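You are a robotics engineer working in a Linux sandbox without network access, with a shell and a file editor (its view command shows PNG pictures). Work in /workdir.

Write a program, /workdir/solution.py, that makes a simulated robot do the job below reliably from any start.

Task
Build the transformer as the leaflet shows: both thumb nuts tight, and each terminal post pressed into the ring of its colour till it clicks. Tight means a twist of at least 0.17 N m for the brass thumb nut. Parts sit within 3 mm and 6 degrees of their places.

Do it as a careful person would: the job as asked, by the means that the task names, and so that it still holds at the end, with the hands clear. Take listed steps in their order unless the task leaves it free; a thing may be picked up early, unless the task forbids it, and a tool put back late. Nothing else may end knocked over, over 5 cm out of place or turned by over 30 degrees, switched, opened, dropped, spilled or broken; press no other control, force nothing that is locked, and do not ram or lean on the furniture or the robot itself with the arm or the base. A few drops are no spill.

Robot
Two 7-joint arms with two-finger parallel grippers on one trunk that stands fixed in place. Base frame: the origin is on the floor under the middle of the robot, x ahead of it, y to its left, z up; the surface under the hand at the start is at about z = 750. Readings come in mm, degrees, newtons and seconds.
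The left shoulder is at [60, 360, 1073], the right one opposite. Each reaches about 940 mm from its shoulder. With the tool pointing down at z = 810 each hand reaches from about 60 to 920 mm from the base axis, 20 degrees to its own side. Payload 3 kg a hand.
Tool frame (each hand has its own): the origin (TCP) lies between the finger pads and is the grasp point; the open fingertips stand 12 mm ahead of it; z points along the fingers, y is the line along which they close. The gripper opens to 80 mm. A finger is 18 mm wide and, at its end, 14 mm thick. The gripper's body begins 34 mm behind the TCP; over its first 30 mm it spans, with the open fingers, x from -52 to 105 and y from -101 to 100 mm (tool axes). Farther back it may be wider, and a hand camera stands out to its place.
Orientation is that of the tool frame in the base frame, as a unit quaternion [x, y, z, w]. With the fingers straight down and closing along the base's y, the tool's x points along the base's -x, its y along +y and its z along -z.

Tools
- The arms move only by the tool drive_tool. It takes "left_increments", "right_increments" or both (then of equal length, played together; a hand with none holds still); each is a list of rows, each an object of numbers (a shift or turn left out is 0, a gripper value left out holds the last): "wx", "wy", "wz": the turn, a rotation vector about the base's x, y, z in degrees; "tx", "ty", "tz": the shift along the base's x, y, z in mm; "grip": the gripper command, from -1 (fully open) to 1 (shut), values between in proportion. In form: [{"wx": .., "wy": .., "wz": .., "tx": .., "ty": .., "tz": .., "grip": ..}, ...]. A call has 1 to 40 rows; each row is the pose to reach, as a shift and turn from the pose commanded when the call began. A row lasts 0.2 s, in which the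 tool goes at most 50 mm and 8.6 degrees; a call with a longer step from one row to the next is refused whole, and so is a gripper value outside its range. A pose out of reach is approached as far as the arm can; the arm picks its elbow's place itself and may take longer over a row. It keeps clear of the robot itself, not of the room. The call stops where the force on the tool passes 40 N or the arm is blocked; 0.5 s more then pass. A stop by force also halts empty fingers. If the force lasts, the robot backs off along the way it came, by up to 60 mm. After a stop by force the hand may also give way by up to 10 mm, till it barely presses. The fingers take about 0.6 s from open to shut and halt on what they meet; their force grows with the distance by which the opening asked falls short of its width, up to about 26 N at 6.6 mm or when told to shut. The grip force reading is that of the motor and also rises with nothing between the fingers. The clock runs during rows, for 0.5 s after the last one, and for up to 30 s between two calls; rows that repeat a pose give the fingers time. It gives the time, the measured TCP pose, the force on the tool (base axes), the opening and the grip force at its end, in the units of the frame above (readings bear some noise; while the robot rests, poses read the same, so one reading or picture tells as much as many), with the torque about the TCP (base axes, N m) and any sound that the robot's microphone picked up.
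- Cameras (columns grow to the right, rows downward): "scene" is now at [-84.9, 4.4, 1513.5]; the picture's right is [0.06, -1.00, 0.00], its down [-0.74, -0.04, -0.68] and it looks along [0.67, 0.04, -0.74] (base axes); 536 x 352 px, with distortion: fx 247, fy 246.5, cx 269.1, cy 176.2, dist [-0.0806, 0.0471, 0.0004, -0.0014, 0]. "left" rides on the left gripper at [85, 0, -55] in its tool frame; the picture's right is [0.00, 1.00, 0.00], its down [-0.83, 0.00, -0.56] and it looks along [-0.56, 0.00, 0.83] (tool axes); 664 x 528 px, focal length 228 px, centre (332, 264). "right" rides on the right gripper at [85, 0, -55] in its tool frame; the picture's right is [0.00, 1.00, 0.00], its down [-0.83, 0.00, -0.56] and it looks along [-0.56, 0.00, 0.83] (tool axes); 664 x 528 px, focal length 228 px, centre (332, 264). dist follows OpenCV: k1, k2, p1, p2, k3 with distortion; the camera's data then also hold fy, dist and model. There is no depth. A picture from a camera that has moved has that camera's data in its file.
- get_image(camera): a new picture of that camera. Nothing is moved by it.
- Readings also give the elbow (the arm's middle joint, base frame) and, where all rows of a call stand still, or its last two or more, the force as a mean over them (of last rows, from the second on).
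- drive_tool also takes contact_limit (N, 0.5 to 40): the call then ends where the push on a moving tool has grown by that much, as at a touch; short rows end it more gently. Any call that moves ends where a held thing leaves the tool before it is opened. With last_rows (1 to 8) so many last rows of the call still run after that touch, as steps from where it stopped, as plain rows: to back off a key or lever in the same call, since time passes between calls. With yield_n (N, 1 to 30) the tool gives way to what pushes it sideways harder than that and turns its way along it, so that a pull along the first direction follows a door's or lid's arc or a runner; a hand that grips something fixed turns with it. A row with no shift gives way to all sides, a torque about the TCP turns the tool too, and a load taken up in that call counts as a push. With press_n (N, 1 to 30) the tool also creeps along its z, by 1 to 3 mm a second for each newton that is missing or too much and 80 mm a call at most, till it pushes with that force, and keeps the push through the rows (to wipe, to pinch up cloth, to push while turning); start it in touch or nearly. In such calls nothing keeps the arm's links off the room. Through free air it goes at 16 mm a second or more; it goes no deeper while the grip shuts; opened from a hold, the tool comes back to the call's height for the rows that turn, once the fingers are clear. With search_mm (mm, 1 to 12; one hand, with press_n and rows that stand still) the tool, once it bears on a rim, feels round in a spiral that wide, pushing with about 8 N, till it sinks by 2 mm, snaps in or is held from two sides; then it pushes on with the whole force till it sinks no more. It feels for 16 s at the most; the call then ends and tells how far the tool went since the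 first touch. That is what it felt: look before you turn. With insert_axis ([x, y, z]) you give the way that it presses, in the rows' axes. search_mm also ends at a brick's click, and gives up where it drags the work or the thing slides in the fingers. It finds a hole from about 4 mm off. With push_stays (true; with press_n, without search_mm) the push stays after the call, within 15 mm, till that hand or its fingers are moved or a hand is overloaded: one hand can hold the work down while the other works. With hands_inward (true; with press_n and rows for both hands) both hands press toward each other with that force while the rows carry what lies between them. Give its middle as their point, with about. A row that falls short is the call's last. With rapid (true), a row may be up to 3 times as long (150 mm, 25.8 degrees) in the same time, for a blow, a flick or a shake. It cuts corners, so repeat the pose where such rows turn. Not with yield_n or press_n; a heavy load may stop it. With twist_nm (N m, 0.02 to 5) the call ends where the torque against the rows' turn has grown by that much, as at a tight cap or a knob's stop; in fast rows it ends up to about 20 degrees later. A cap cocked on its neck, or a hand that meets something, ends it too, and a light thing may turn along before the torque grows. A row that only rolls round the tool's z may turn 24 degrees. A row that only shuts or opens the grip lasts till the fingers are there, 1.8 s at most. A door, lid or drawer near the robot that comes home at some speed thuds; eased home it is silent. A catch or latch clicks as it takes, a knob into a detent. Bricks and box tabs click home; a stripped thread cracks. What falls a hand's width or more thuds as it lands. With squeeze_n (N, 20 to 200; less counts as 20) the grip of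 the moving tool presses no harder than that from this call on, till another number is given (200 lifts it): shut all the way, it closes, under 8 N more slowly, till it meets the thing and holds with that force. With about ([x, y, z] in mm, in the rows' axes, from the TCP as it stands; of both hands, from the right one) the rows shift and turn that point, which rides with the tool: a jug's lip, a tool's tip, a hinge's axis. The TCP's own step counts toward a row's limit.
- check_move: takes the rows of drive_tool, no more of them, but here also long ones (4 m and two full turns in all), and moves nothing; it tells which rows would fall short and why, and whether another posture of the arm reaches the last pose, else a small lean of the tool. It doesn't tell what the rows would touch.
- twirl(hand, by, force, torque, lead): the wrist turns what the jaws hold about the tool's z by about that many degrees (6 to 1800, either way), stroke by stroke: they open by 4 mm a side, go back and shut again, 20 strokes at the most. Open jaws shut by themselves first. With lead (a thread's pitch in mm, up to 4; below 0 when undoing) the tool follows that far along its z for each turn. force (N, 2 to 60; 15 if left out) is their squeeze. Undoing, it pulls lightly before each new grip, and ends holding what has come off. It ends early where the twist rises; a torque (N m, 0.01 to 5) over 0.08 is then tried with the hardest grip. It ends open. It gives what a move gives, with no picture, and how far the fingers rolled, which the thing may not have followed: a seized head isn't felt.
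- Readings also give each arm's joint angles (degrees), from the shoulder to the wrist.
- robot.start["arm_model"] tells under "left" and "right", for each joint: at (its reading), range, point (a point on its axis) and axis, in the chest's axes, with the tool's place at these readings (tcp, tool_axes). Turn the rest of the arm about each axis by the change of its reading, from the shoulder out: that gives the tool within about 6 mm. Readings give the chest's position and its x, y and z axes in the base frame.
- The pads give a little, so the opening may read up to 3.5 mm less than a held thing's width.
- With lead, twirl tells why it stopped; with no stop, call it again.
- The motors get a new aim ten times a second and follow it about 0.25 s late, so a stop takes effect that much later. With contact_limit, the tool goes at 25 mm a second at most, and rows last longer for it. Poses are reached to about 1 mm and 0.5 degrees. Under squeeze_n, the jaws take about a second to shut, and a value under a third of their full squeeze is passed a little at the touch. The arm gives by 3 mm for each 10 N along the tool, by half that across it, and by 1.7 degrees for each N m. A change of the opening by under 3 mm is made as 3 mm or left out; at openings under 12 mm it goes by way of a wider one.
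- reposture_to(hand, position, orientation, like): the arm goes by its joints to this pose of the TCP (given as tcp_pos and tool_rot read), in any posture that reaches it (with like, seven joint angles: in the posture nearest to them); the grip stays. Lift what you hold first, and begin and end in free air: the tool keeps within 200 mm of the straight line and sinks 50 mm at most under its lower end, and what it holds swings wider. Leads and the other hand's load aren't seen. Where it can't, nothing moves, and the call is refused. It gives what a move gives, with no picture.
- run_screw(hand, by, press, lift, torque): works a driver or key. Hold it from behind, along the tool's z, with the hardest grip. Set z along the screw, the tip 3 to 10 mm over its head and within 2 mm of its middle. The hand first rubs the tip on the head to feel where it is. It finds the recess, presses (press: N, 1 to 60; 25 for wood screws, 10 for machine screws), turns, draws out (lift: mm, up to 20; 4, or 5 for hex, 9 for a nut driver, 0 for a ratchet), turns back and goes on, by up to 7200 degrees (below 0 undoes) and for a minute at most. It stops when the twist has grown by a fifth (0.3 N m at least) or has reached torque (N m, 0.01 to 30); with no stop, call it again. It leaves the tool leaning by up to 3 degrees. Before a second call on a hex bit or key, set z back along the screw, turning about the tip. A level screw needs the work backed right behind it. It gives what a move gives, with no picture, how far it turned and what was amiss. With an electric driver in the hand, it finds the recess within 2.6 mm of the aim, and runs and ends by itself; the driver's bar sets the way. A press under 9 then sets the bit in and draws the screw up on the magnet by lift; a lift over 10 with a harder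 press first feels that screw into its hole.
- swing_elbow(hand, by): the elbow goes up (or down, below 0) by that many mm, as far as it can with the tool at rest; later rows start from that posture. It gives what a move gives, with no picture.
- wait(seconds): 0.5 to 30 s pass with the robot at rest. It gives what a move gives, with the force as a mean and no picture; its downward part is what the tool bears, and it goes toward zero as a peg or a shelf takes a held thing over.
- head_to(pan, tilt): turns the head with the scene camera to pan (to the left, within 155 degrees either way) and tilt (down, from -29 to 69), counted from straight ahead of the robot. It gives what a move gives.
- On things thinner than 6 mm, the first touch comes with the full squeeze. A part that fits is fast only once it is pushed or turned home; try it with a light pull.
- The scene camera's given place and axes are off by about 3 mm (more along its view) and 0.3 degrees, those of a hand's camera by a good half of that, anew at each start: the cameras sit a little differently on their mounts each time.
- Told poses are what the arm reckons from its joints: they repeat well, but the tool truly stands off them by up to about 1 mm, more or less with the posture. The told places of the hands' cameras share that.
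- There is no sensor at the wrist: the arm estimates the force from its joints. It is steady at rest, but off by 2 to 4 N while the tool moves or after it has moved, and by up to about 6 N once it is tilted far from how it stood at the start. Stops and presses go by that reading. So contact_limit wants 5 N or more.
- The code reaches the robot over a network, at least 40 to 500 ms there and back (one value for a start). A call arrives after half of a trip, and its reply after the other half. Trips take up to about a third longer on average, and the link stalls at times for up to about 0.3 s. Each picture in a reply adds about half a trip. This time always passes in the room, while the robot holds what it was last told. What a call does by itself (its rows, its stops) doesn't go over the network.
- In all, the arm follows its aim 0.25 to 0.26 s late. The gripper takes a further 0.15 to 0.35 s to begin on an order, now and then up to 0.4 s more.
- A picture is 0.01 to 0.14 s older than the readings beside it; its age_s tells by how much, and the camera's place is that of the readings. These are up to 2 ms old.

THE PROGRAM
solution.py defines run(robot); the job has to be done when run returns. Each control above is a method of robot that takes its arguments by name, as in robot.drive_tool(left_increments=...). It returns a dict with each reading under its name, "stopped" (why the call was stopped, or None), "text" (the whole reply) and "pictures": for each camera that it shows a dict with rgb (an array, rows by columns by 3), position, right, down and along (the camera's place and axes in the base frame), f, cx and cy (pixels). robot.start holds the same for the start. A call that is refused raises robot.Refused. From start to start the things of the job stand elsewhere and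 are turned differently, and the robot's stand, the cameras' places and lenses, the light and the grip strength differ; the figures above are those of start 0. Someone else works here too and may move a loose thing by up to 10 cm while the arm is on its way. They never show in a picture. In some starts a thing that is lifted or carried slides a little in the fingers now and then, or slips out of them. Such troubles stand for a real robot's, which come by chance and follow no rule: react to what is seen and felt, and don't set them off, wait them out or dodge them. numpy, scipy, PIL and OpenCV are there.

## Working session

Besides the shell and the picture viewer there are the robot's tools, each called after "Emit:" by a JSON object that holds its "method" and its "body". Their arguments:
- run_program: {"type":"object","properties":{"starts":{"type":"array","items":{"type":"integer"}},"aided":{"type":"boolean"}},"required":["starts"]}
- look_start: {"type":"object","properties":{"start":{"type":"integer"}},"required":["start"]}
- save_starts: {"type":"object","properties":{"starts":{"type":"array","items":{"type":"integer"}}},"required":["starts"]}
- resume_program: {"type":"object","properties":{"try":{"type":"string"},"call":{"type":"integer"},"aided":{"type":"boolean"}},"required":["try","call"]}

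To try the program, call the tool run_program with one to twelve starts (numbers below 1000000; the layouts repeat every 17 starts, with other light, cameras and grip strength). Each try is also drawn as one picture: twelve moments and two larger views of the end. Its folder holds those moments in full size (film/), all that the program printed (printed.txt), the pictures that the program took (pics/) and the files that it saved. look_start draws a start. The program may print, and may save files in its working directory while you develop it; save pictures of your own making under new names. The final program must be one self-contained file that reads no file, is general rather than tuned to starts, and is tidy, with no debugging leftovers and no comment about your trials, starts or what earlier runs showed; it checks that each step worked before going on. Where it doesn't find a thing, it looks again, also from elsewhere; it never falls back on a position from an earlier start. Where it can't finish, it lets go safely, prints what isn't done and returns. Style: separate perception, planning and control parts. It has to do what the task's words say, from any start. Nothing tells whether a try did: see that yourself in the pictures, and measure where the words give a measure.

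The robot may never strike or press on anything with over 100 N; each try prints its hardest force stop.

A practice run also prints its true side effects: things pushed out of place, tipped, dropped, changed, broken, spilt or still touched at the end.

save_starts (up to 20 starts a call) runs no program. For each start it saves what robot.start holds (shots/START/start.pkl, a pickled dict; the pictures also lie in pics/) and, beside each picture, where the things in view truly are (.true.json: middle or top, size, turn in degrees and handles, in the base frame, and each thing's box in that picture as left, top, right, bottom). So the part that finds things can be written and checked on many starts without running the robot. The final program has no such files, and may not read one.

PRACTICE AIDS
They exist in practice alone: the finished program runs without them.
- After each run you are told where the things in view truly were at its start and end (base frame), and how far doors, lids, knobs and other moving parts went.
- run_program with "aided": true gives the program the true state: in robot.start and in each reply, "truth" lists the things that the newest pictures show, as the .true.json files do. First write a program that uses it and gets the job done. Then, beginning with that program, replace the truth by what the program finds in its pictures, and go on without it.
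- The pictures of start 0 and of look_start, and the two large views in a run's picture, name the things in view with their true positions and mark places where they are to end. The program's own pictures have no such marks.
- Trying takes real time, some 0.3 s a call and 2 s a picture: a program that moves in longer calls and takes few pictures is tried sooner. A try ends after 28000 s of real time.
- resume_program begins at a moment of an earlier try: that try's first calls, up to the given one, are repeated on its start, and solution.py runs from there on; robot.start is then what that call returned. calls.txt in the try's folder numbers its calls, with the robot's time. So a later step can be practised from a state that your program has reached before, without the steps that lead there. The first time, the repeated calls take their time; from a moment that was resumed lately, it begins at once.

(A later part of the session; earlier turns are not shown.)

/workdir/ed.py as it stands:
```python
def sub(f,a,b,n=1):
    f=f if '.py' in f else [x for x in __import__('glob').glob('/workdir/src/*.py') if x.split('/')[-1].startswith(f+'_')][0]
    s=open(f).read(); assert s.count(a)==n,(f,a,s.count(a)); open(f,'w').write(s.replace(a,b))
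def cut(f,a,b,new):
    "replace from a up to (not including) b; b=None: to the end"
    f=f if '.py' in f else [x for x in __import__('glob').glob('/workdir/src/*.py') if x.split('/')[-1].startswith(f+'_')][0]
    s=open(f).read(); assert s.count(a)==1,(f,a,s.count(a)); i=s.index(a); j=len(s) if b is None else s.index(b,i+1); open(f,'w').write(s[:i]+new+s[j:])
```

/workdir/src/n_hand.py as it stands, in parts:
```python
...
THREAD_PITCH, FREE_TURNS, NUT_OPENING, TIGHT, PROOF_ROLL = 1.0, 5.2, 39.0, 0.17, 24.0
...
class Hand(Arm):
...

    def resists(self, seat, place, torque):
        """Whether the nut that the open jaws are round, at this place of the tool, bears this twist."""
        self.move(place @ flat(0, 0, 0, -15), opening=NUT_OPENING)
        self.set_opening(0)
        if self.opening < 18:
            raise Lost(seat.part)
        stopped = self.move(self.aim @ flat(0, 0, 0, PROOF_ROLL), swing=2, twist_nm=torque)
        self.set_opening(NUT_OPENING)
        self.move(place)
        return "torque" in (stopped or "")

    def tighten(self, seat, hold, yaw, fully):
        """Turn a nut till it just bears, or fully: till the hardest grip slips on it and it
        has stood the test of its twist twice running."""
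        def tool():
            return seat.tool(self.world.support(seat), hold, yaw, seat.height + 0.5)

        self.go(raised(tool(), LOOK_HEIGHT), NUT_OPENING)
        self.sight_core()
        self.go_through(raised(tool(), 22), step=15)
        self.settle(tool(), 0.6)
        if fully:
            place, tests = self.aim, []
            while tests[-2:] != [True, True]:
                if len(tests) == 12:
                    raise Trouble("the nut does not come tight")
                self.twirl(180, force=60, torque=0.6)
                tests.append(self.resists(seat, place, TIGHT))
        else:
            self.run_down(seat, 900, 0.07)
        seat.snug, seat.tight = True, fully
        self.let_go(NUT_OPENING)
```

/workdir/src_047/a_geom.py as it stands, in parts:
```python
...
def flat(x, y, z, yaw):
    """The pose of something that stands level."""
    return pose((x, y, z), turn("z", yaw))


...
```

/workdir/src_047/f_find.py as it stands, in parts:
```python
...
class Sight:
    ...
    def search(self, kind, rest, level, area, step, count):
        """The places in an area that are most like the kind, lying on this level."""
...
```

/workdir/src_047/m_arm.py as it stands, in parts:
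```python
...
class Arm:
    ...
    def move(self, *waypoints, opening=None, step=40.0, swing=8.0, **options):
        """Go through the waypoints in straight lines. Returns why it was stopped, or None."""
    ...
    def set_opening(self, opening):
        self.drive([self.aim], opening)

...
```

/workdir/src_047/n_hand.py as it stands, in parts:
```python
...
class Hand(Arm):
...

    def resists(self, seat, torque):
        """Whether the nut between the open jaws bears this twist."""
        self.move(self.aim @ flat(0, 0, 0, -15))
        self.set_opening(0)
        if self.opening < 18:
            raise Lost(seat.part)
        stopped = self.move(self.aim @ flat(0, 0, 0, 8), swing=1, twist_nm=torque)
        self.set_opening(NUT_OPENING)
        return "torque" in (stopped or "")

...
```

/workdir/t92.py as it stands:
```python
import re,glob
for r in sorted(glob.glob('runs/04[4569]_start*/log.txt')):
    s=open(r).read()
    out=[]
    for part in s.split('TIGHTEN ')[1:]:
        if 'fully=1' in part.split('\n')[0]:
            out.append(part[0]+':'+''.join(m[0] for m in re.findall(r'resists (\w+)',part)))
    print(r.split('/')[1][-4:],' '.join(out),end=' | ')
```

Emit:
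{"method": "run_program", "body": {"starts": [1796,1797,1798,1799,1800,1801]}}

```text
start 1796: the program ran to its end; ended at 1266 s after 492 calls; force stops 0; side effects: none; picture: runs/052_start1796/film.png
truly, at the start (base frame, mm): transformer core middle [704.0, -123.0, 820.0], turned -102.0 degrees; green spacer middle [653.0, 287.0, 755.0], turned -136.0 degrees; green spacer middle [533.0, 179.0, 755.0], turned 54.0 degrees; bare copper coil middle [568.0, -167.0, 762.0], turned -177.0 degrees; bare copper coil middle [524.0, 58.0, 762.0], turned 27.0 degrees; green spacer middle [634.0, 105.0, 755.0], turned -140.0 degrees; green spacer middle [615.0, 199.0, 755.0], turned 102.0 degrees; taped coil middle [752.0, 191.0, 760.0], turned -170.0 degrees; taped coil middle [770.0, 62.0, 760.0], turned 133.0 degrees; core yoke middle [494.0, -38.0, 758.0], turned 15.0 degrees; porcelain sleeve middle [588.0, -347.0, 757.0], turned -31.0 degrees; terminal board middle [728.0, -380.0, 766.0], turned -90.0 degrees; brass thumb nut middle [797.0, -289.0, 757.0], turned 27.0 degrees; brass thumb nut middle [559.0, -498.0, 757.0], turned -67.0 degrees; green terminal post middle [680.0, -365.0, 757.0], turned 85.0 degrees; black terminal post middle [827.0, -479.0, 757.0], turned 128.0 degrees
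truly, at the end (base frame, mm): transformer core middle [705.0, -123.0, 820.0], turned -102.0 degrees; green spacer middle [712.0, -89.0, 817.0], turned 78.0 degrees; green spacer middle [698.0, -157.0, 783.0], turned 78.0 degrees; bare copper coil middle [712.0, -89.0, 800.0], turned 78.0 degrees; bare copper coil middle [698.0, -157.0, 800.0], turned 79.0 degrees; green spacer middle [712.0, -88.0, 783.0], turned 168.0 degrees; green spacer middle [698.0, -158.0, 817.0], turned 168.0 degrees; taped coil middle [712.0, -89.0, 832.0], turned 78.0 degrees; taped coil middle [698.0, -158.0, 832.0], turned -12.0 degrees; core yoke middle [705.0, -124.0, 853.0], turned 78.0 degrees; porcelain sleeve middle [690.0, -198.0, 868.0], turned 32.0 degrees; terminal board middle [705.0, -124.0, 879.0], turned -102.0 degrees; brass thumb nut middle [720.0, -48.0, 890.0], turned -23.0 degrees; brass thumb nut middle [689.0, -197.0, 890.0], turned 94.0 degrees; green terminal post middle [701.0, -145.0, 888.0], turned -67.0 degrees; black terminal post middle [714.0, -81.0, 888.0], turned -57.0 degrees
The transformer is built: both nuts are tight and all five posts have clicked home.

start 1797: the program ran to its end; ended at 1486 s after 593 calls; force stops 0; side effects: none; picture: runs/052_start1797/film.png
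truly, at the start (base frame, mm): transformer core middle [652.0, -147.0, 820.0], turned -82.0 degrees; green spacer middle [446.0, 77.0, 755.0], turned -76.0 degrees; green spacer middle [464.0, 214.0, 755.0], turned 60.0 degrees; bare copper coil middle [532.0, 42.0, 762.0], turned -122.0 degrees; bare copper coil middle [673.0, 271.0, 762.0], turned -169.0 degrees; green spacer middle [791.0, 198.0, 755.0], turned 67.0 degrees; green spacer middle [679.0, 6.0, 755.0], turned 82.0 degrees; taped coil middle [582.0, 261.0, 760.0], turned -78.0 degrees; taped coil middle [624.0, 146.0, 760.0], turned -40.0 degrees; core yoke middle [750.0, -132.0, 758.0], turned -97.0 degrees; porcelain sleeve middle [516.0, -258.0, 757.0], turned 175.0 degrees; porcelain sleeve middle [504.0, -94.0, 757.0], turned 27.0 degrees; terminal board middle [725.0, -378.0, 766.0], turned -87.0 degrees; brass thumb nut middle [797.0, -290.0, 757.0], turned -57.0 degrees; brass thumb nut middle [532.0, -408.0, 757.0], turned -66.0 degrees; green terminal post middle [799.0, -399.0, 757.0], turned -160.0 degrees
truly, at the end (base frame, mm): transformer core middle [652.0, -147.0, 820.0], turned -82.0 degrees; green spacer middle [657.0, -182.0, 783.0], turned -82.0 degrees; green spacer middle [658.0, -181.0, 817.0], turned 98.0 degrees; bare copper coil middle [657.0, -181.0, 800.0], turned -172.0 degrees; bare copper coil middle [648.0, -112.0, 800.0], turned 98.0 degrees; green spacer middle [648.0, -111.0, 783.0], turned -82.0 degrees; green spacer middle [647.0, -113.0, 817.0], turned 98.0 degrees; taped coil middle [658.0, -181.0, 832.0], turned 8.0 degrees; taped coil middle [648.0, -112.0, 832.0], turned -82.0 degrees; core yoke middle [652.0, -146.0, 853.0], turned 98.0 degrees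; porcelain sleeve middle [663.0, -222.0, 868.0], turned -121.0 degrees; porcelain sleeve middle [642.0, -72.0, 868.0], turned -68.0 degrees; terminal board middle [653.0, -147.0, 879.0], turned -82.0 degrees; brass thumb nut middle [642.0, -71.0, 890.0], turned -101.0 degrees; brass thumb nut middle [663.0, -222.0, 890.0], turned -133.0 degrees; green terminal post middle [656.0, -169.0, 888.0], turned -68.0 degrees
The transformer is built: both nuts are tight and all five posts have clicked home.

start 1798: the program ran to its end; ended at 2467 s after 868 calls; force stops 0; side effects: none; picture: runs/052_start1798/film.png
truly, at the start (base frame, mm): transformer core middle [689.0, 19.0, 820.0], turned -93.0 degrees; green spacer middle [534.0, 13.0, 755.0], turned -176.0 degrees; green spacer middle [812.0, 288.0, 755.0], turned -111.0 degrees; bare copper coil middle [626.0, 222.0, 762.0], turned -97.0 degrees; bare copper coil middle [811.0, 425.0, 762.0], turned 164.0 degrees; green spacer middle [590.0, 109.0, 755.0], turned -14.0 degrees; green spacer middle [793.0, 189.0, 755.0], turned 90.0 degrees; taped coil middle [660.0, 394.0, 760.0], turned 85.0 degrees; taped coil middle [510.0, 189.0, 760.0], turned 84.0 degrees; core yoke middle [789.0, 9.0, 758.0], turned -87.0 degrees; porcelain sleeve middle [606.0, -17.0, 757.0], turned -177.0 degrees; porcelain sleeve middle [837.0, -194.0, 757.0], turned -72.0 degrees; terminal board middle [760.0, -206.0, 766.0], turned -89.0 degrees; brass thumb nut middle [548.0, -128.0, 757.0], turned 165.0 degrees; brass thumb nut middle [482.0, -82.0, 757.0], turned 93.0 degrees; green terminal post middle [647.0, 155.0, 757.0], turned 169.0 degrees
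truly, at the end (base frame, mm): transformer core middle [684.0, 20.0, 820.0], turned -95.0 degrees; green spacer middle [681.0, -14.0, 817.0], turned -95.0 degrees; green spacer middle [687.0, 55.0, 783.0], turned 175.0 degrees; bare copper coil middle [681.0, -14.0, 800.0], turned -5.0 degrees; bare copper coil middle [687.0, 55.0, 800.0], turned -5.0 degrees; green spacer middle [681.0, -14.0, 783.0], turned 85.0 degrees; green spacer middle [687.0, 55.0, 817.0], turned -5.0 degrees; taped coil middle [687.0, 55.0, 832.0], turned -5.0 degrees; taped coil middle [680.0, -15.0, 832.0], turned -5.0 degrees; core yoke middle [684.0, 20.0, 853.0], turned -95.0 degrees; porcelain sleeve middle [677.0, -55.0, 868.0], turned -104.0 degrees; terminal board middle [684.0, 20.0, 879.0], turned -95.0 degrees; brass thumb nut middle [691.0, 96.0, 890.0], turned -166.0 degrees; brass thumb nut middle [677.0, -55.0, 890.0], turned -158.0 degrees; green terminal post middle [682.0, -2.0, 888.0], turned -67.0 degrees; black terminal post middle [688.0, 64.0, 888.0], turned 103.0 degrees
The transformer is built: both nuts are tight and all five posts have clicked home.

start 1799: the program ran to its end; ended at 1272 s after 532 calls; force stops 0; side effects: none; picture: runs/052_start1799/film.png
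truly, at the start (base frame, mm): transformer core middle [533.0, 55.0, 820.0], turned -138.0 degrees; green spacer middle [727.0, -27.0, 755.0], turned 136.0 degrees; green spacer middle [716.0, 175.0, 755.0], turned 84.0 degrees; bare copper coil middle [688.0, 96.0, 762.0], turned 46.0 degrees; bare copper coil middle [460.0, 274.0, 762.0], turned 33.0 degrees; green spacer middle [569.0, 423.0, 755.0], turned 39.0 degrees; green spacer middle [827.0, 215.0, 755.0], turned 25.0 degrees; taped coil middle [618.0, 253.0, 760.0], turned 70.0 degrees; taped coil middle [783.0, 315.0, 760.0], turned -99.0 degrees; core yoke middle [809.0, 41.0, 758.0], turned -94.0 degrees; porcelain sleeve middle [687.0, -96.0, 757.0], turned 72.0 degrees; porcelain sleeve middle [606.0, -358.0, 757.0], turned 110.0 degrees; terminal board middle [813.0, -246.0, 766.0], turned -89.0 degrees; brass thumb nut middle [746.0, -383.0, 757.0], turned 10.0 degrees; brass thumb nut middle [419.0, -315.0, 757.0], turned 57.0 degrees; green terminal post middle [560.0, -147.0, 757.0], turned 3.0 degrees
truly, at the end (base frame, mm): transformer core middle [532.0, 56.0, 820.0], turned -139.0 degrees; green spacer middle [506.0, 33.0, 783.0], turned -139.0 degrees; bare copper coil middle [558.0, 79.0, 800.0], turned 41.0 degrees; bare copper coil middle [506.0, 33.0, 800.0], turned -139.0 degrees; green spacer middle [558.0, 79.0, 817.0], turned -49.0 degrees; green spacer middle [506.0, 34.0, 817.0], turned -139.0 degrees; taped coil middle [506.0, 34.0, 832.0], turned 131.0 degrees; taped coil middle [558.0, 79.0, 832.0], turned -139.0 degrees; core yoke middle [532.0, 57.0, 853.0], turned -139.0 degrees; terminal board middle [532.0, 56.0, 879.0], turned -139.0 degrees; brass thumb nut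 middle [589.0, 106.0, 890.0], turned 97.0 degrees; brass thumb nut middle [475.0, 6.0, 890.0], turned 106.0 degrees; green terminal post middle [515.0, 42.0, 888.0], turned -93.0 degrees; black terminal post middle [565.0, 85.0, 888.0], turned 58.0 degrees; blue terminal post middle [499.0, 27.0, 888.0], turned -152.0 degrees; red terminal post middle [549.0, 71.0, 888.0], turned -122.0 degrees
The transformer is built: both nuts are tight and all five posts have clicked home.

start 1800: the program ran to its end; ended at 1296 s after 499 calls; force stops 0; side effects: none; picture: runs/052_start1800/film.png
truly, at the start (base frame, mm): transformer core middle [648.0, -130.0, 820.0], turned -90.0 degrees; green spacer middle [483.0, -268.0, 755.0], turned 73.0 degrees; green spacer middle [786.0, 140.0, 755.0], turned 153.0 degrees; bare copper coil middle [561.0, 20.0, 762.0], turned -104.0 degrees; bare copper coil middle [680.0, 261.0, 762.0], turned 60.0 degrees; green spacer middle [479.0, 95.0, 755.0], turned 39.0 degrees; green spacer middle [767.0, 55.0, 755.0], turned 81.0 degrees; taped coil middle [694.0, 25.0, 760.0], turned -1.0 degrees; taped coil middle [686.0, 109.0, 760.0], turned 176.0 degrees; core yoke middle [763.0, -122.0, 758.0], turned -93.0 degrees; porcelain sleeve middle [519.0, -355.0, 757.0], turned -140.0 degrees; porcelain sleeve middle [586.0, -535.0, 757.0], turned 74.0 degrees; terminal board middle [734.0, -380.0, 766.0], turned -101.0 degrees; brass thumb nut middle [543.0, -550.0, 757.0], turned 102.0 degrees; brass thumb nut middle [771.0, -252.0, 757.0], turned 81.0 degrees; green terminal post middle [530.0, -113.0, 757.0], turned -159.0 degrees
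truly, at the end (base frame, mm): transformer core middle [648.0, -130.0, 820.0], turned -90.0 degrees; green spacer middle [648.0, -166.0, 817.0], turned -180.0 degrees; green spacer middle [647.0, -96.0, 783.0], turned 90.0 degrees; bare copper coil middle [648.0, -166.0, 800.0], turned -90.0 degrees; bare copper coil middle [647.0, -96.0, 800.0], turned 0.0 degrees; green spacer middle [648.0, -165.0, 783.0], turned 90.0 degrees; green spacer middle [648.0, -96.0, 817.0], turned 0.0 degrees; taped coil middle [648.0, -165.0, 832.0], turned 0.0 degrees; taped coil middle [648.0, -96.0, 832.0], turned 90.0 degrees; core yoke middle [648.0, -130.0, 853.0], turned -90.0 degrees; porcelain sleeve middle [649.0, -206.0, 868.0], turned -80.0 degrees; porcelain sleeve middle [648.0, -54.0, 868.0], turned 88.0 degrees; terminal board middle [648.0, -131.0, 879.0], turned -90.0 degrees; brass thumb nut middle [648.0, -206.0, 890.0], turned -102.0 degrees; brass thumb nut middle [647.0, -54.0, 890.0], turned 42.0 degrees; green terminal post middle [648.0, -153.0, 888.0], turned -59.0 degrees
The transformer is built: both nuts are tight and all five posts have clicked home.

start 1801: the program ran to its end; ended at 1589 s after 632 calls; force stops 0; side effects: none; picture: runs/052_start1801/film.png
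truly, at the start (base frame, mm): transformer core middle [698.0, -30.0, 820.0], turned -90.0 degrees; green spacer middle [546.0, -155.0, 755.0], turned 61.0 degrees; green spacer middle [744.0, 232.0, 755.0], turned -39.0 degrees; bare copper coil middle [650.0, 377.0, 762.0], turned 67.0 degrees; bare copper coil middle [811.0, 313.0, 762.0], turned 107.0 degrees; green spacer middle [487.0, 345.0, 755.0], turned -17.0 degrees; green spacer middle [784.0, 115.0, 755.0], turned -36.0 degrees; taped coil middle [505.0, 157.0, 760.0], turned -65.0 degrees; taped coil middle [628.0, 177.0, 760.0], turned 148.0 degrees; core yoke middle [537.0, 16.0, 758.0], turned 153.0 degrees; porcelain sleeve middle [542.0, -446.0, 757.0], turned 2.0 degrees; porcelain sleeve middle [638.0, -319.0, 757.0], turned 78.0 degrees; terminal board middle [768.0, -277.0, 766.0], turned -88.0 degrees; brass thumb nut middle [621.0, -253.0, 757.0], turned 135.0 degrees; brass thumb nut middle [636.0, -188.0, 757.0], turned 155.0 degrees; green terminal post middle [597.0, -73.0, 757.0], turned -102.0 degrees
truly, at the end (base frame, mm): transformer core middle [697.0, 122.0, 820.0], turned -91.0 degrees; green spacer middle [697.0, 87.0, 783.0], turned 89.0 degrees; green spacer middle [698.0, 157.0, 783.0], turned 180.0 degrees; bare copper coil middle [697.0, 87.0, 800.0], turned 90.0 degrees; bare copper coil middle [698.0, 158.0, 800.0], turned -1.0 degrees; green spacer middle [697.0, 87.0, 817.0], turned -1.0 degrees; green spacer middle [698.0, 157.0, 817.0], turned -1.0 degrees; taped coil middle [697.0, 87.0, 832.0], turned -1.0 degrees; taped coil middle [698.0, 157.0, 832.0], turned 89.0 degrees; core yoke middle [698.0, 123.0, 853.0], turned 89.0 degrees; porcelain sleeve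 middle [697.0, 47.0, 868.0], turned 67.0 degrees; terminal board middle [698.0, 123.0, 879.0], turned -91.0 degrees; brass thumb nut middle [696.0, 46.0, 890.0], turned 31.0 degrees; brass thumb nut middle [698.0, 198.0, 890.0], turned 156.0 degrees; green terminal post middle [698.0, 101.0, 888.0], turned -52.0 degrees; black terminal post middle [698.0, 167.0, 888.0], turned -62.0 degrees
The transformer is built: both nuts are tight and all five posts have clicked home.
```

View /workdir/runs/052_start1801/film.png

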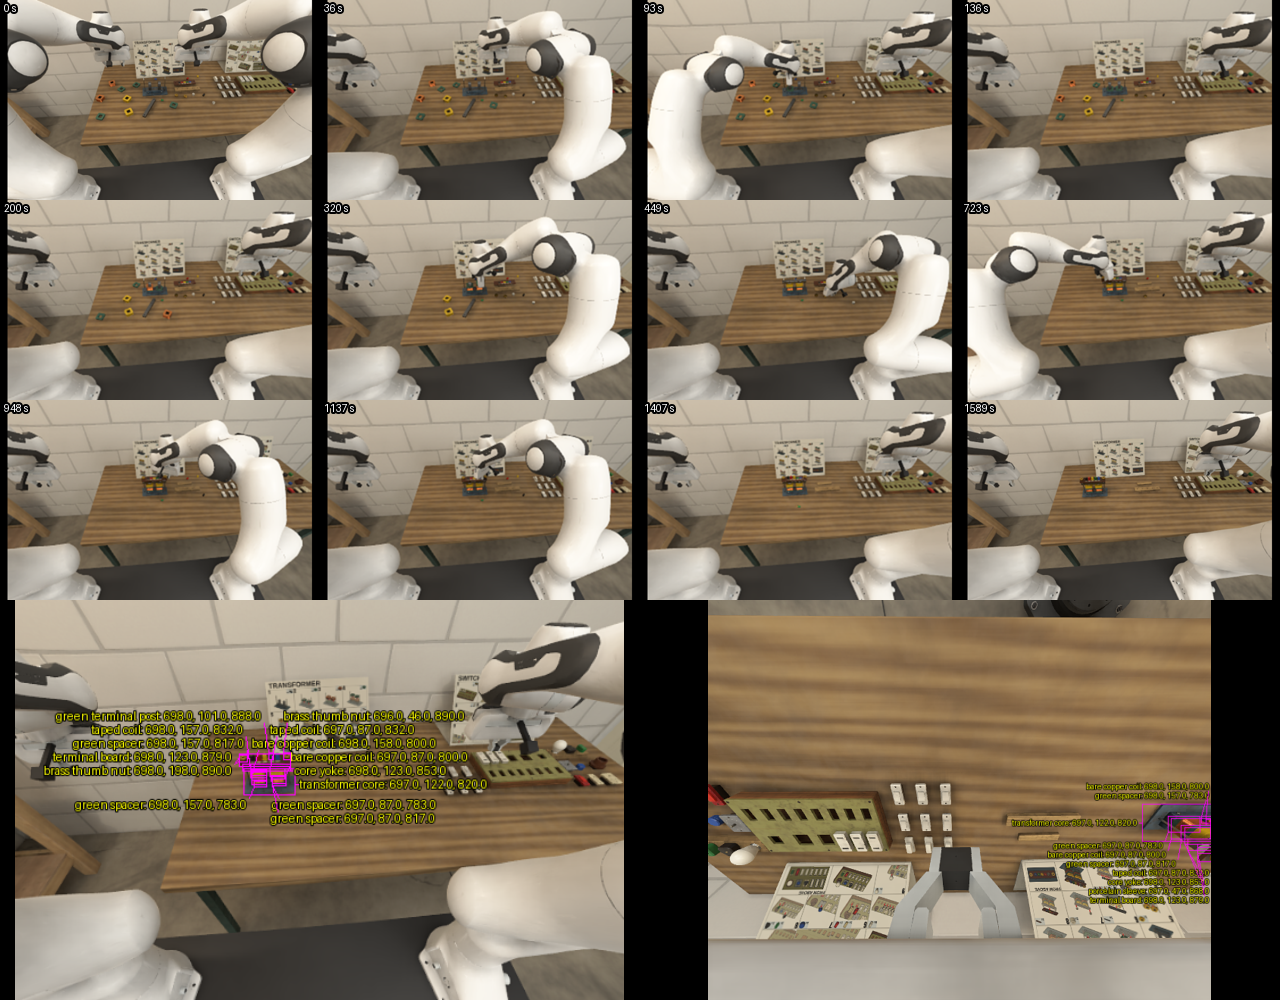

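```bash
cd /workdir && sed -i 's/04\[4569\]/05[2-9]/' t92.py && python3 t92.py; echo; cat ev; for s in 1796 1797 1798 1799 1800 1801; do echo == $s; grep -E "TROUBLE|DRAG" runs/052_start$s/log.txt | cut -c1-160; done
```

```text
1796 r:FTT r:TT | 1797 r:FTT r:TT | 1798 l:FTFTFTFTFTFT l:FTFTFTFTFTFT l:TT l:FTFTFTFTFTFT l:TT | 1799 r:FTT r:TT | 1800 r:TT r:TT | 1801 r:FTT r:TT | 
#!/bin/bash
# ev run : the eventful lines of a log
grep -E -A${2:-0} "STRESS|TROUBLE|perched|TILTED|SURVEY|OFF|False|STOP.*(40 N|left the|blocked)|rest[12]" runs/$1/log.txt | grep -v "^--" | sed -e 's/TROUBLE the held thing left the tool//' -e 's/  */ /g' | grep -v '^$' | cut -c1-170 | uniq
== 1796
== 1797
TROUBLE the left arm was stopped: stopped in row 10 (left hand): the held thing left the tool; the commanded pose is now the measured one
TROUBLE the right arm was stopped: stopped in row 8 (right hand): the held thing left the tool; the commanded pose is now the measured one
== 1798
DRAG to [766.4 159.1 750. ] 83.3
TROUBLE the nut does not come tight
TROUBLE the nut does not come tight
TROUBLE the nut does not come tight
TROUBLE the right hand met something 11 mm short of its aim
TROUBLE the right arm has no clear way
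TROUBLE the right arm has no clear way
== 1799
== 1800
DRAG to [776.8 118.9 750. ] 86.4
== 1801
TROUBLE the board goes on at one end only
TROUBLE the jaws read 0 mm on the nut
DRAG to [699.4 135.  875. ] -89.9
```

```bash
cd /workdir && grep -n "TIGHTEN\|TROUBLE" runs/052_start1798/log.txt | cut -c1-150; n=$(grep -n "TIGHTEN.*fully=1" runs/052_start1798/log.txt | head -1 | cut -d: -f1); sed -n "$n,$((n+42))p" runs/052_start1798/log.txt | cut -c1-230
```

```text
508:TIGHTEN left 76.0 225 fully=0
518:TIGHTEN left -76.0 225 fully=1
609:TROUBLE the nut does not come tight
619:TIGHTEN left -76.0 270 fully=1
710:TROUBLE the nut does not come tight
720:TIGHTEN left -76.0 180 fully=1
744:TIGHTEN left 76.0 225 fully=1
835:TROUBLE the nut does not come tight
845:TIGHTEN left 76.0 180 fully=1
882:TROUBLE the right hand met something 11 mm short of its aim
903:TROUBLE the right arm has no clear way
920:TROUBLE the right arm has no clear way
TIGHTEN left -76.0 225 fully=1
  #355 t949 l 9r  [691.9  94.9 953.7] F [ 1.  -0.3  0.7] op 38.4 J 16 31 8 93 -5 56 -22 
  #356 image left
 core True q0.88 [688.3  17.8 750. ] -93.2
  #357 t950 l 3r  [692.2  93.6 921. ] F [ 0.3  2.1 -0.4] op 38.4 J 16 33 8 94 -5 53 -22 
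  #358 t952 l 5r {'contact_limit': 14.0} [692.6  94.1 898.8] F [ 0.7  1.  -0.2] op 38.4 J 16 35 8 94 -6 51 -22 
 settled err [0.1 0.4 0.3] off [0. 0. 0.]
  #359 t961 l twirl {'by': 180.0, 'force': 60, 'torque': 0.6} [692.   95.9 898.7] F [0.7 0.1 1.6] op 38.0 J -10 42 40 94 -31 55 -188  fingers rolled: 180.0 strokes: 2
  #360 t963 l 21r  [692.2  96.3 899.4] F [ 1.4  1.8 -0.9] op 38.0 J -31 90 94 89 -90 94 -209 
  #361 t964 l 1r  [692.3  96.  899.4] F [ 2.8  0.9 -1.2] op 23.6 J -31 90 94 89 -90 94 -209 
  #362 t965 l 12r {'twist_nm': 0.17} [692.3  96.  899.4] F [ 2.9  1.1 -1.2] op 23.6 J -31 90 94 89 -90 94 -209 
  #363 t967 l 1r  [691.1  95.8 899.4] F [ 1.1  1.2 -0.6] op 38.8 J -31 90 94 89 -90 94 -209 
  #364 t968 l 2r  [690.9  95.6 899. ] F [ 0.7 -0.3 -0.6] op 38.8 J -31 83 88 89 -83 89 -200 
 resists False
  #365 t996 l twirl {'by': 180.0, 'force': 60, 'torque': 0.6} [692.3  95.1 898.2] F [ 0.9 -0.1 -1.5] op 37.6 J -20 51 55 92 -46 62 -30  fingers rolled: 180.0 strokes: 3
  #366 t998 l 6r  [692.5  93.4 898.2] F [ 1.1 -1.5  0.7] op 37.6 J -16 47 48 92 -40 59 12 
  #367 t999 l 1r  [693.3  94.8 898. ] F [1.3 1.2 0.3] op 24.0 J -16 47 48 92 -40 59 12 
  #368 t1000 l 12r {'twist_nm': 0.17} [692.9  95.1 898. ] F [ 2.   1.  -1.8] op 24.0 J -16 47 48 92 -40 59 10 STOP stopped in row 2 (left hand): the torque grew by the amount asked
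  #369 t1001 l 1r  [692.9  95.  898. ] F [ 1.3  0.6 -1.9] op 39.2 J -16 47 48 92 -40 59 10 
  #370 t1002 l 2r  [692.7  93.4 898.2] F [ 0.6 -0.9 -0.6] op 39.2 J -16 48 50 92 -41 60 -3 
 resists True
  #371 t1011 l twirl {'by': 180.0, 'force': 60, 'torque': 0.6} [691.5  97.3 899.4] F [-0.4  1.3 -0.1] op 37.2 J -22 52 57 92 -48 63 -180  fingers rolled: 180.0 strokes: 2
  #372 t1013 l 21r  [692.5  96.9 899. ] F [ 1.   0.1 -2.2] op 40.0 J -31 85 90 89 -86 90 -209 
  #373 t1014 l 1r  [692.   96.6 899.1] F [1.7 1.1 0.7] op 23.6 J -31 85 90 89 -85 90 -208 
  #374 t1015 l 12r {'twist_nm': 0.17} [692.   96.6 899.2] F [ 1.9  0.  -0.1] op 23.6 J -31 91 95 89 -91 95 -209 
  #375 t1016 l 1r  [692.   96.6 899.1] F [ 0.5  0.6 -0.2] op 38.8 J -31 91 95 89 -91 95 -209 
  #376 t1018 l 2r  [691.8  96.7 899.2] F [ 1.1 -0.1  2.5] op 38.8 J -31 85 89 90 -85 89 -200 
 resists False
  #377 t1046 l twirl {'by': 180.0, 'force': 60, 'torque': 0.6} [692.1  95.8 899.4] F [-0.1  0.  -0.7] op 38.2 J -20 52 56 91 -47 63 -30  fingers rolled: 180.0 strokes: 3
  #378 t1048 l 6r  [692.4  93.1 898. ] F [0.5 1.1 0.6] op 38.2 J -16 48 49 92 -41 59 12 
  #379 t1049 l 1r  [693.2  94.5 897.9] F [2.  0.4 0.9] op 23.6 J -16 48 49 92 -41 59 12 
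  #380 t1050 l 12r {'twist_nm': 0.17} [693.1  94.6 897.9] F [-0.1  1.5 -0.1] op 23.6 J -16 48 49 92 -41 59 12 STOP stopped in row 2 (left hand): the torque grew by the amount asked
  #381 t1051 l 1r  [693.1  94.6 897.9] F [ 0.1  0.2 -0.6] op 38.6 J -16 48 49 92 -41 59 12 
  #382 t1052 l 2r  [692.4  93.3 898.8] F [ 1.  -0.4 -0.5] op 38.6 J -18 49 51 92 -42 60 -2 
 resists True
  #383 t1062 l twirl {'by': 180.0, 'force': 60, 'torque': 0.6} [690.5  96.2 898.8] F [ 0.5  1.9 -1.7] op 38.0 J -21 52 56 92 -47 62 -180  fingers rolled: 180.0 strokes: 2
  #384 t1064 l 21r  [690.9  97.4 898.2] F [-0.4 -0.2 -1.3] op 38.0 J -31 88 93 89 -88 93 -209 
  #385 t1065 l 1r  [691.7  96.1 898.3] F [ 3.6 -1.6 -0.2] op 23.6 J -31 88 92 90 -88 92 -209 
  #386 t1066 l 12r {'twist_nm': 0.17} [691.7  96.1 898.3] F [ 4.6 -1.9 -0.2] op 23.6 J -31 88 92 90 -88 92 -209 
  #387 t1067 l 1r  [690.6  96.2 898.3] F [ 2.2  0.3 -0.6] op 38.8 J -31 88 92 90 -88 92 -209 
  #388 t1069 l 2r  [690.9  97.3 898.5] F [ 0.4  0.2 -0.3] op 38.8 J -31 82 87 90 -82 87 -200 
 resists False
  #389 t1097 l twirl {'by': 180.0, 'force': 60, 'torque': 0.6} [691.6  96.8 898.3] F [ 1.2  1.4 -1.3] op 38.2 J -19 50 53 92 -45 61 -31  fingers rolled: 180.0 strokes: 3
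```

```bash
cd /workdir && grep -h "twirl {'by': 180.0, 'force': 60" runs/04[4569]_start*/log.txt | grep -o "strokes: .*" | sort | uniq -c; python3 - <<'E'
import re,glob
n=0
for r in sorted(glob.glob('runs/0[34]*_start*/log.txt')):
    L=open(r).read().split('\n')
    for i,l in enumerate(L):
        if "twirl {'by': 180.0, 'force': 60" in l:
            prev=[x for x in L[max(0,i-4):i] if ' J ' in x]
            if not prev: continue
            j=lambda x: int(re.search(r' J (?:-?\d+ ){6}(-?\d+)',x).group(1)); t=lambda x:int(re.search(r' t(\d+)',x).group(1))
            if abs(j(l)-j(prev[-1]))>40:
                res=next((x for x in L[i:i+8] if 'resists' in x),'')
                n+=1
                if n<25: print(r[5:18],j(prev[-1]),j(l),t(l)-t(prev[-1]),l.split('fingers')[-1],res)
print(n)
E
python3 - <<'E'
import pickle
s=pickle.load(open('/workdir/shots/0/start.pkl','rb'))
print([j['range'] for j in s['arm_model']['left']['joints']] if 'joints' in s['arm_model']['left'] else s['arm_model']['left'])
E
sed -n 359,372p runs/052_start1798/calls.txt | cut -c1-200
```

```text
     82 strokes: 2
    213 strokes: 3
      4 strokes: 4
039_start1732 -47 118 9  rolled: 180.0 strokes: 2  resists False
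039_start1732 -51 119 9  rolled: 180.0 strokes: 2  resists True
040_start1742 -19 -185 9  rolled: 180.0 strokes: 2  resists False
040_start1742 -7 -174 12  rolled: 180.0 strokes: 2  resists True
040_start1746 -42 118 13  rolled: 180.0 strokes: 2  resists True
040_start1747 -22 -188 9  rolled: 180.0 strokes: 2  resists False
040_start1747 -168 -113 30  rolled: 180.0 strokes: 4  resists True
040_start1747 -10 -180 12  rolled: 180.0 strokes: 2  resists True
040_start1748 -17 -184 9  rolled: 180.0 strokes: 2  resists False
040_start1748 -14 -181 9  rolled: 180.0 strokes: 2  resists True
040_start1749 -46 119 10  rolled: 180.0 strokes: 2  resists True
040_start1750 -58 108 8  rolled: 180.0 strokes: 2  resists False
044_start1752 -8 -175 8  rolled: 180.0 strokes: 2  resists False
044_start1752 -13 -184 10  rolled: 180.0 strokes: 2  resists False
044_start1753 -9 -175 9  rolled: 180.0 strokes: 2  resists False
044_start1753 -10 -176 9  rolled: 180.0 strokes: 2  resists True
044_start1755 -18 -188 9  rolled: 180.0 strokes: 2  resists False
044_start1758 -51 119 9  rolled: 180.0 strokes: 2  resists True
045_start1763 -42 119 11  rolled: 180.0 strokes: 2  resists True
045_start1763 -52 118 10  rolled: 180.0 strokes: 2  resists True
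045_start1764 -22 -189 9  rolled: 180.0 strokes: 2  resists False
045_start1764 -10 -179 11  rolled: 180.0 strokes: 2  resists True
045_start1768 -57 109 9  rolled: 180.0 strokes: 2  resists True
045_start1769 -7 -176 8  rolled: 180.0 strokes: 2  resists True
49
{'at': [9.05, -21.95, 8.9, 138.49, 3.75, 63.34, 15.69], 'range': [[-164.0, 164.0], [-99.0, 99.0], [-164.0, 164.0], [6.0, 174.0], [-164.0, 164.0], [-33.0, 179.0], [-209.0, 119.0]], 'point': [[60.0, 360.0, 0.0], [60.0, 360.0, 0.0], [-56.6, 378.6, 293.1], [16.0, 354.1, 323.6], [380.5, 246.4, 224.4], [380.5, 246.4, 224.4], [465.1, 222.7, 117.2]], 'axis': [[0.0, 0.0, -1.0], [0.1573, 0.9875, 0.0], [0.3691, -0.0588, -0.9275], [0.2972, 0.9531, 0.0578], [-0.86, 0.2409, 0.4498], [0.2694, 0.963, -0.0006], [0.0014, 0.0003, 1.0]], 'slides': [False, False, False, False, False, False, False], 'tcp': [464.9, 222.7, 17.2], 'tool_axes': [[-1.0, -0.001, 0.0014], [-0.001, 1.0, -0.0003], [-0.0014, -0.0003, -1.0]]}
359 960.7 s twirl
360 962.9 s drive_tool
361 964.2 s drive_tool
362 965.3 s drive_tool
363 966.6 s drive_tool
364 967.8 s drive_tool
365 995.5 s twirl
366 997.5 s drive_tool
367 998.8 s drive_tool
368 999.9 s drive_tool
369 1001.0 s drive_tool
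370 1002.1 s drive_tool
371 1010.6 s twirl
372 1012.6 s drive_tool
```

```bash
cd /workdir && python3 - <<'E'
from ed import *
sub('n','''    def resists(self, seat, place, torque):
        """Whether the nut that the open jaws are round, at this place of the tool, bears this twist."""
        self.move(place @ flat(0, 0, 0, -15), opening=NUT_OPENING)
        self.set_opening(0)
''','''    def resists(self, seat, torque):
        """Whether the nut between the open jaws bears this twist."""
        place = self.aim
        self.move(place @ flat(0, 0, 0, -15))
        self.set_opening(0)
''')
sub('n','''            place, tests = self.aim, []
''','''            place, wrist, tests = self.aim, self.joints[6], []
''')
sub('n','''                tests.append(self.resists(seat, place, TIGHT))''','''                self.move(self.aim @ flat(0, 0, 0, (wrist - self.joints[6]) / 2), place)
                tests.append(self.resists(seat, TIGHT))''')
E
sed -n 868,925p runs/052_start1798/log.txt | cut -c1-200
```

```text
  #642 t2071 l 4r  [677.2 -54.9 953.5] F [ 1.2 -1.  -0.6] op 38.6 J 21 44 18 73 -14 66 -54 
  #644 t2076 l 14r  [643.3 -14.5 960.6] F [-0.1  2.2  0.2] op 79.6 J 31 32 2 90 -2 58 34 
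  #645 image left
 core True q0.84 [683.9  20.3 750. ] -94.2
 rings ['black', 'red', 'yellow', 'green', 'blue']
ADVANCE after #645 the black post
  #647 t2084 l 30r  [ 469.5  520.3 1070. ] F [ 0.8 -0.8 -0.1] op 79.6 J -2 -20 -18 139 -7 60 -15 
TAKE right black post [ 555.2 -370.4  750. ] 173.4 yaw180 l-50.0 s0.0 r0.0 a0.0 g7.0 
  #649 t2090 r 23r  [ 549.7 -376.9  797.4] F [-0.7 -1.3 -0.5] op 28.4 J -22 22 19 140 -157 32 -19 
  #650 t2091 r 2r  [ 553.1 -369.8  821.5] F [ 0.6 -0.6 -0.8] op 28.4 J -46 24 41 142 -164 32 -27 
  #651 image right
 follow black post 50 True q0.81 [ 555.7 -371.   750. ] 176.6 rest0
  #652 t2093 r 2r  [ 554.  -370.6  796.8] F [ 0.   0.2 -0.9] op 28.4 J -71 45 57 142 -163 39 -53 
  #653 t2095 r 6r {'contact_limit': 14.0} [ 553.8 -370.7  777.1] F [ 0.8 -0.4  0.4] op 28.4 J -87 72 62 143 -164 48 -82 
TROUBLE the right hand met something 11 mm short of its aim
CLEAR [ 553.8 -370.7  777.1]
  #654 t2096 r 1r  [ 554.3 -370.7  787.6] F [ 0.7 -1.3 -1.7] op 28.4 J -87 71 63 144 -162 48 -82 
  #655 t2097 r 1r  [ 554.2 -370.5  787.6] F [ 0.8 -1.3 -1.8] op 28.4 J -87 71 63 144 -162 48 -82 
  #656 t2098 r 6r  [ 554.6 -370.7  842.4] F [ 0.8 -0.9 -4.3] op 28.4 J -92 66 71 148 -153 46 -85 
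  #658 t2105 r 23r  [ 516.  -370.8  935.8] F [-0.1 -0.1  0.6] op 80.0 J -89 81 98 137 -77 91 41 
  #659 t2106 r 2r  [ 513.8 -370.3  960.1] F [ 0.2  0.7 -1.3] op 80.0 J -90 80 102 138 -75 90 48 
  #660 t2108 r swing_elbow {'by': 200} [ 514.  -370.5  960.5] F [ 0.4 -0.5 -0.1] op 80.0 J -101 34 100 142 -43 54 30 
  #661 image right
 block
 follow rack 120 True q0.65 [ 697.9 -236.6  750. ] 90.2 rest0
 review missing [] 
ADVANCE after #661 the black post
TAKE right black post [ 554.6 -370.4  750. ] 179.5 yaw180 l-50.0 s0.0 r0.0 a0.0 g7.0 
  #662 t2112 r 4r  [ 514.5 -371.  1099.2] F [-0.5  0.  -0.7] op 80.0 J -110 41 120 131 -36 75 28 
  #663 t2116 r reposture_to {'position': [514.0, -370.5, 1100.0], 'like': [0.0, 10.0, 0.0, 120.0, 0.0, 60.0, -45.0], 'orientation': [-0.0019999790003307444, 0.9999895001653721, -0.0009999895001653722,
  #664 check right hand would fall short: row 27 (row 27: joint 5 at its end (1 is at the shoulder); short by 15.0 mm and 0.0 degrees; no clear posture reaches the last pose from here; it does with th
  #665 check right hand would fall short: row 31 (row 31: joint 5 at its end (1 is at the shoulder); short by 15.0 mm and 0.0 degrees; no clear posture reaches the last pose from here; it does with th
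  #666 check right hand would fall short: row 27 (row 27: joint 5 at its end (1 is at the shoulder); short by 15.0 mm and 0.0 degrees; no clear posture reaches the last pose from here; it does with th
  #667 check right hand would fall short: row 28 (row 28: joint 5 at its end (1 is at the shoulder); short by 15.0 mm and 0.0 degrees; no clear posture reaches the last pose from here; it does with th
  #668 check right hand would fall short: row 37 (row 37: joint 5 at its end (1 is at the shoulder); short by 15.0 mm and 0.0 degrees; no clear posture reaches the last pose from here; it does with th
TROUBLE the right arm has no clear way
CLEAR [ 514.1 -370.6 1100.1]
  #669 t2118 r 1r  [ 514.1 -370.5 1100.1] F [-1.6 -1.6  1.5] op 80.0 J -34 -21 30 133 11 65 -11 
  #670 t2119 r 1r  [ 514.1 -370.5 1100.1] F [-1.6 -1.6  1.5] op 80.0 J -34 -21 30 133 11 65 -11 
  #671 t2120 r 1r  [ 514.1 -370.5 1100.1] F [-1.6 -1.6  1.4] op 80.0 J -34 -21 30 133 11 65 -11 
  #673 t2123 r 9r  [ 438.7 -325.8  959.9] F [-1.1  0.1  1.3] op 80.0 J -28 -22 35 157 19 44 -8 
  #674 image right
 block
 follow rack 120 True q0.63 [ 699.2 -236.   750. ] 89.6 rest0
 review missing [] 
ADVANCE after #674 the black post
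TAKE right black post [ 555.3 -370.   750. ] 175.9 yaw180 l-50.0 s0.0 r0.0 a0.0 g7.0 
  #675 check right hand would fall short: row 26 (row 26: joint 5 at its end (1 is at the shoulder); short by 12.0 mm and 0.0 degrees; no clear posture reaches the last pose from here; it does with th
  #676 check right hand would fall short: row 30 (row 30: joint 5 at its end (1 is at the shoulder); short by 12.0 mm and 0.0 degrees; no clear posture reaches the last pose from here; it does with th
  #677 check right hand would fall short: row 27 (row 27: joint 5 at its end (1 is at the shoulder); short by 12.0 mm and 0.0 degrees; no clear posture reaches the last pose from here; it does with th
  #678 check right hand would fall short: row 30 (row 30: joint 5 at its end (1 is at the shoulder); short by 12.0 mm and 0.0 degrees; no clear posture reaches the last pose from here; it does with th
  #679 check right hand would fall short: row 35 (row 35: joint 5 at its end (1 is at the shoulder); short by 12.0 mm and 0.0 degrees; no clear posture reaches the last pose from here; it does with th
TROUBLE the right arm has no clear way
CLEAR [ 438.7 -325.8  959.9]
  #680 t2127 r 1r  [ 438.7 -325.8  960.1] F [-1.   0.   1.3] op 80.0 J -28 -22 35 157 19 44 -8 
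  #681 t2128 r 1r  [ 438.7 -325.8  960.1] F [-1.1  0.   1.2] op 80.0 J -28 -22 35 157 19 44 -8 
  #682 t2129 r 2r  [ 438.4 -325.5  980.1] F [-1.6 -1.3 -2.7] op 80.0 J -27 -25 33 155 19 48 -9 
  #684 t2131 r 4r  [ 399.6 -360.5  959.6] F [ 0.4 -0.8  2. ] op 80.0 J -27 -30 30 163 21 46 -16 
```

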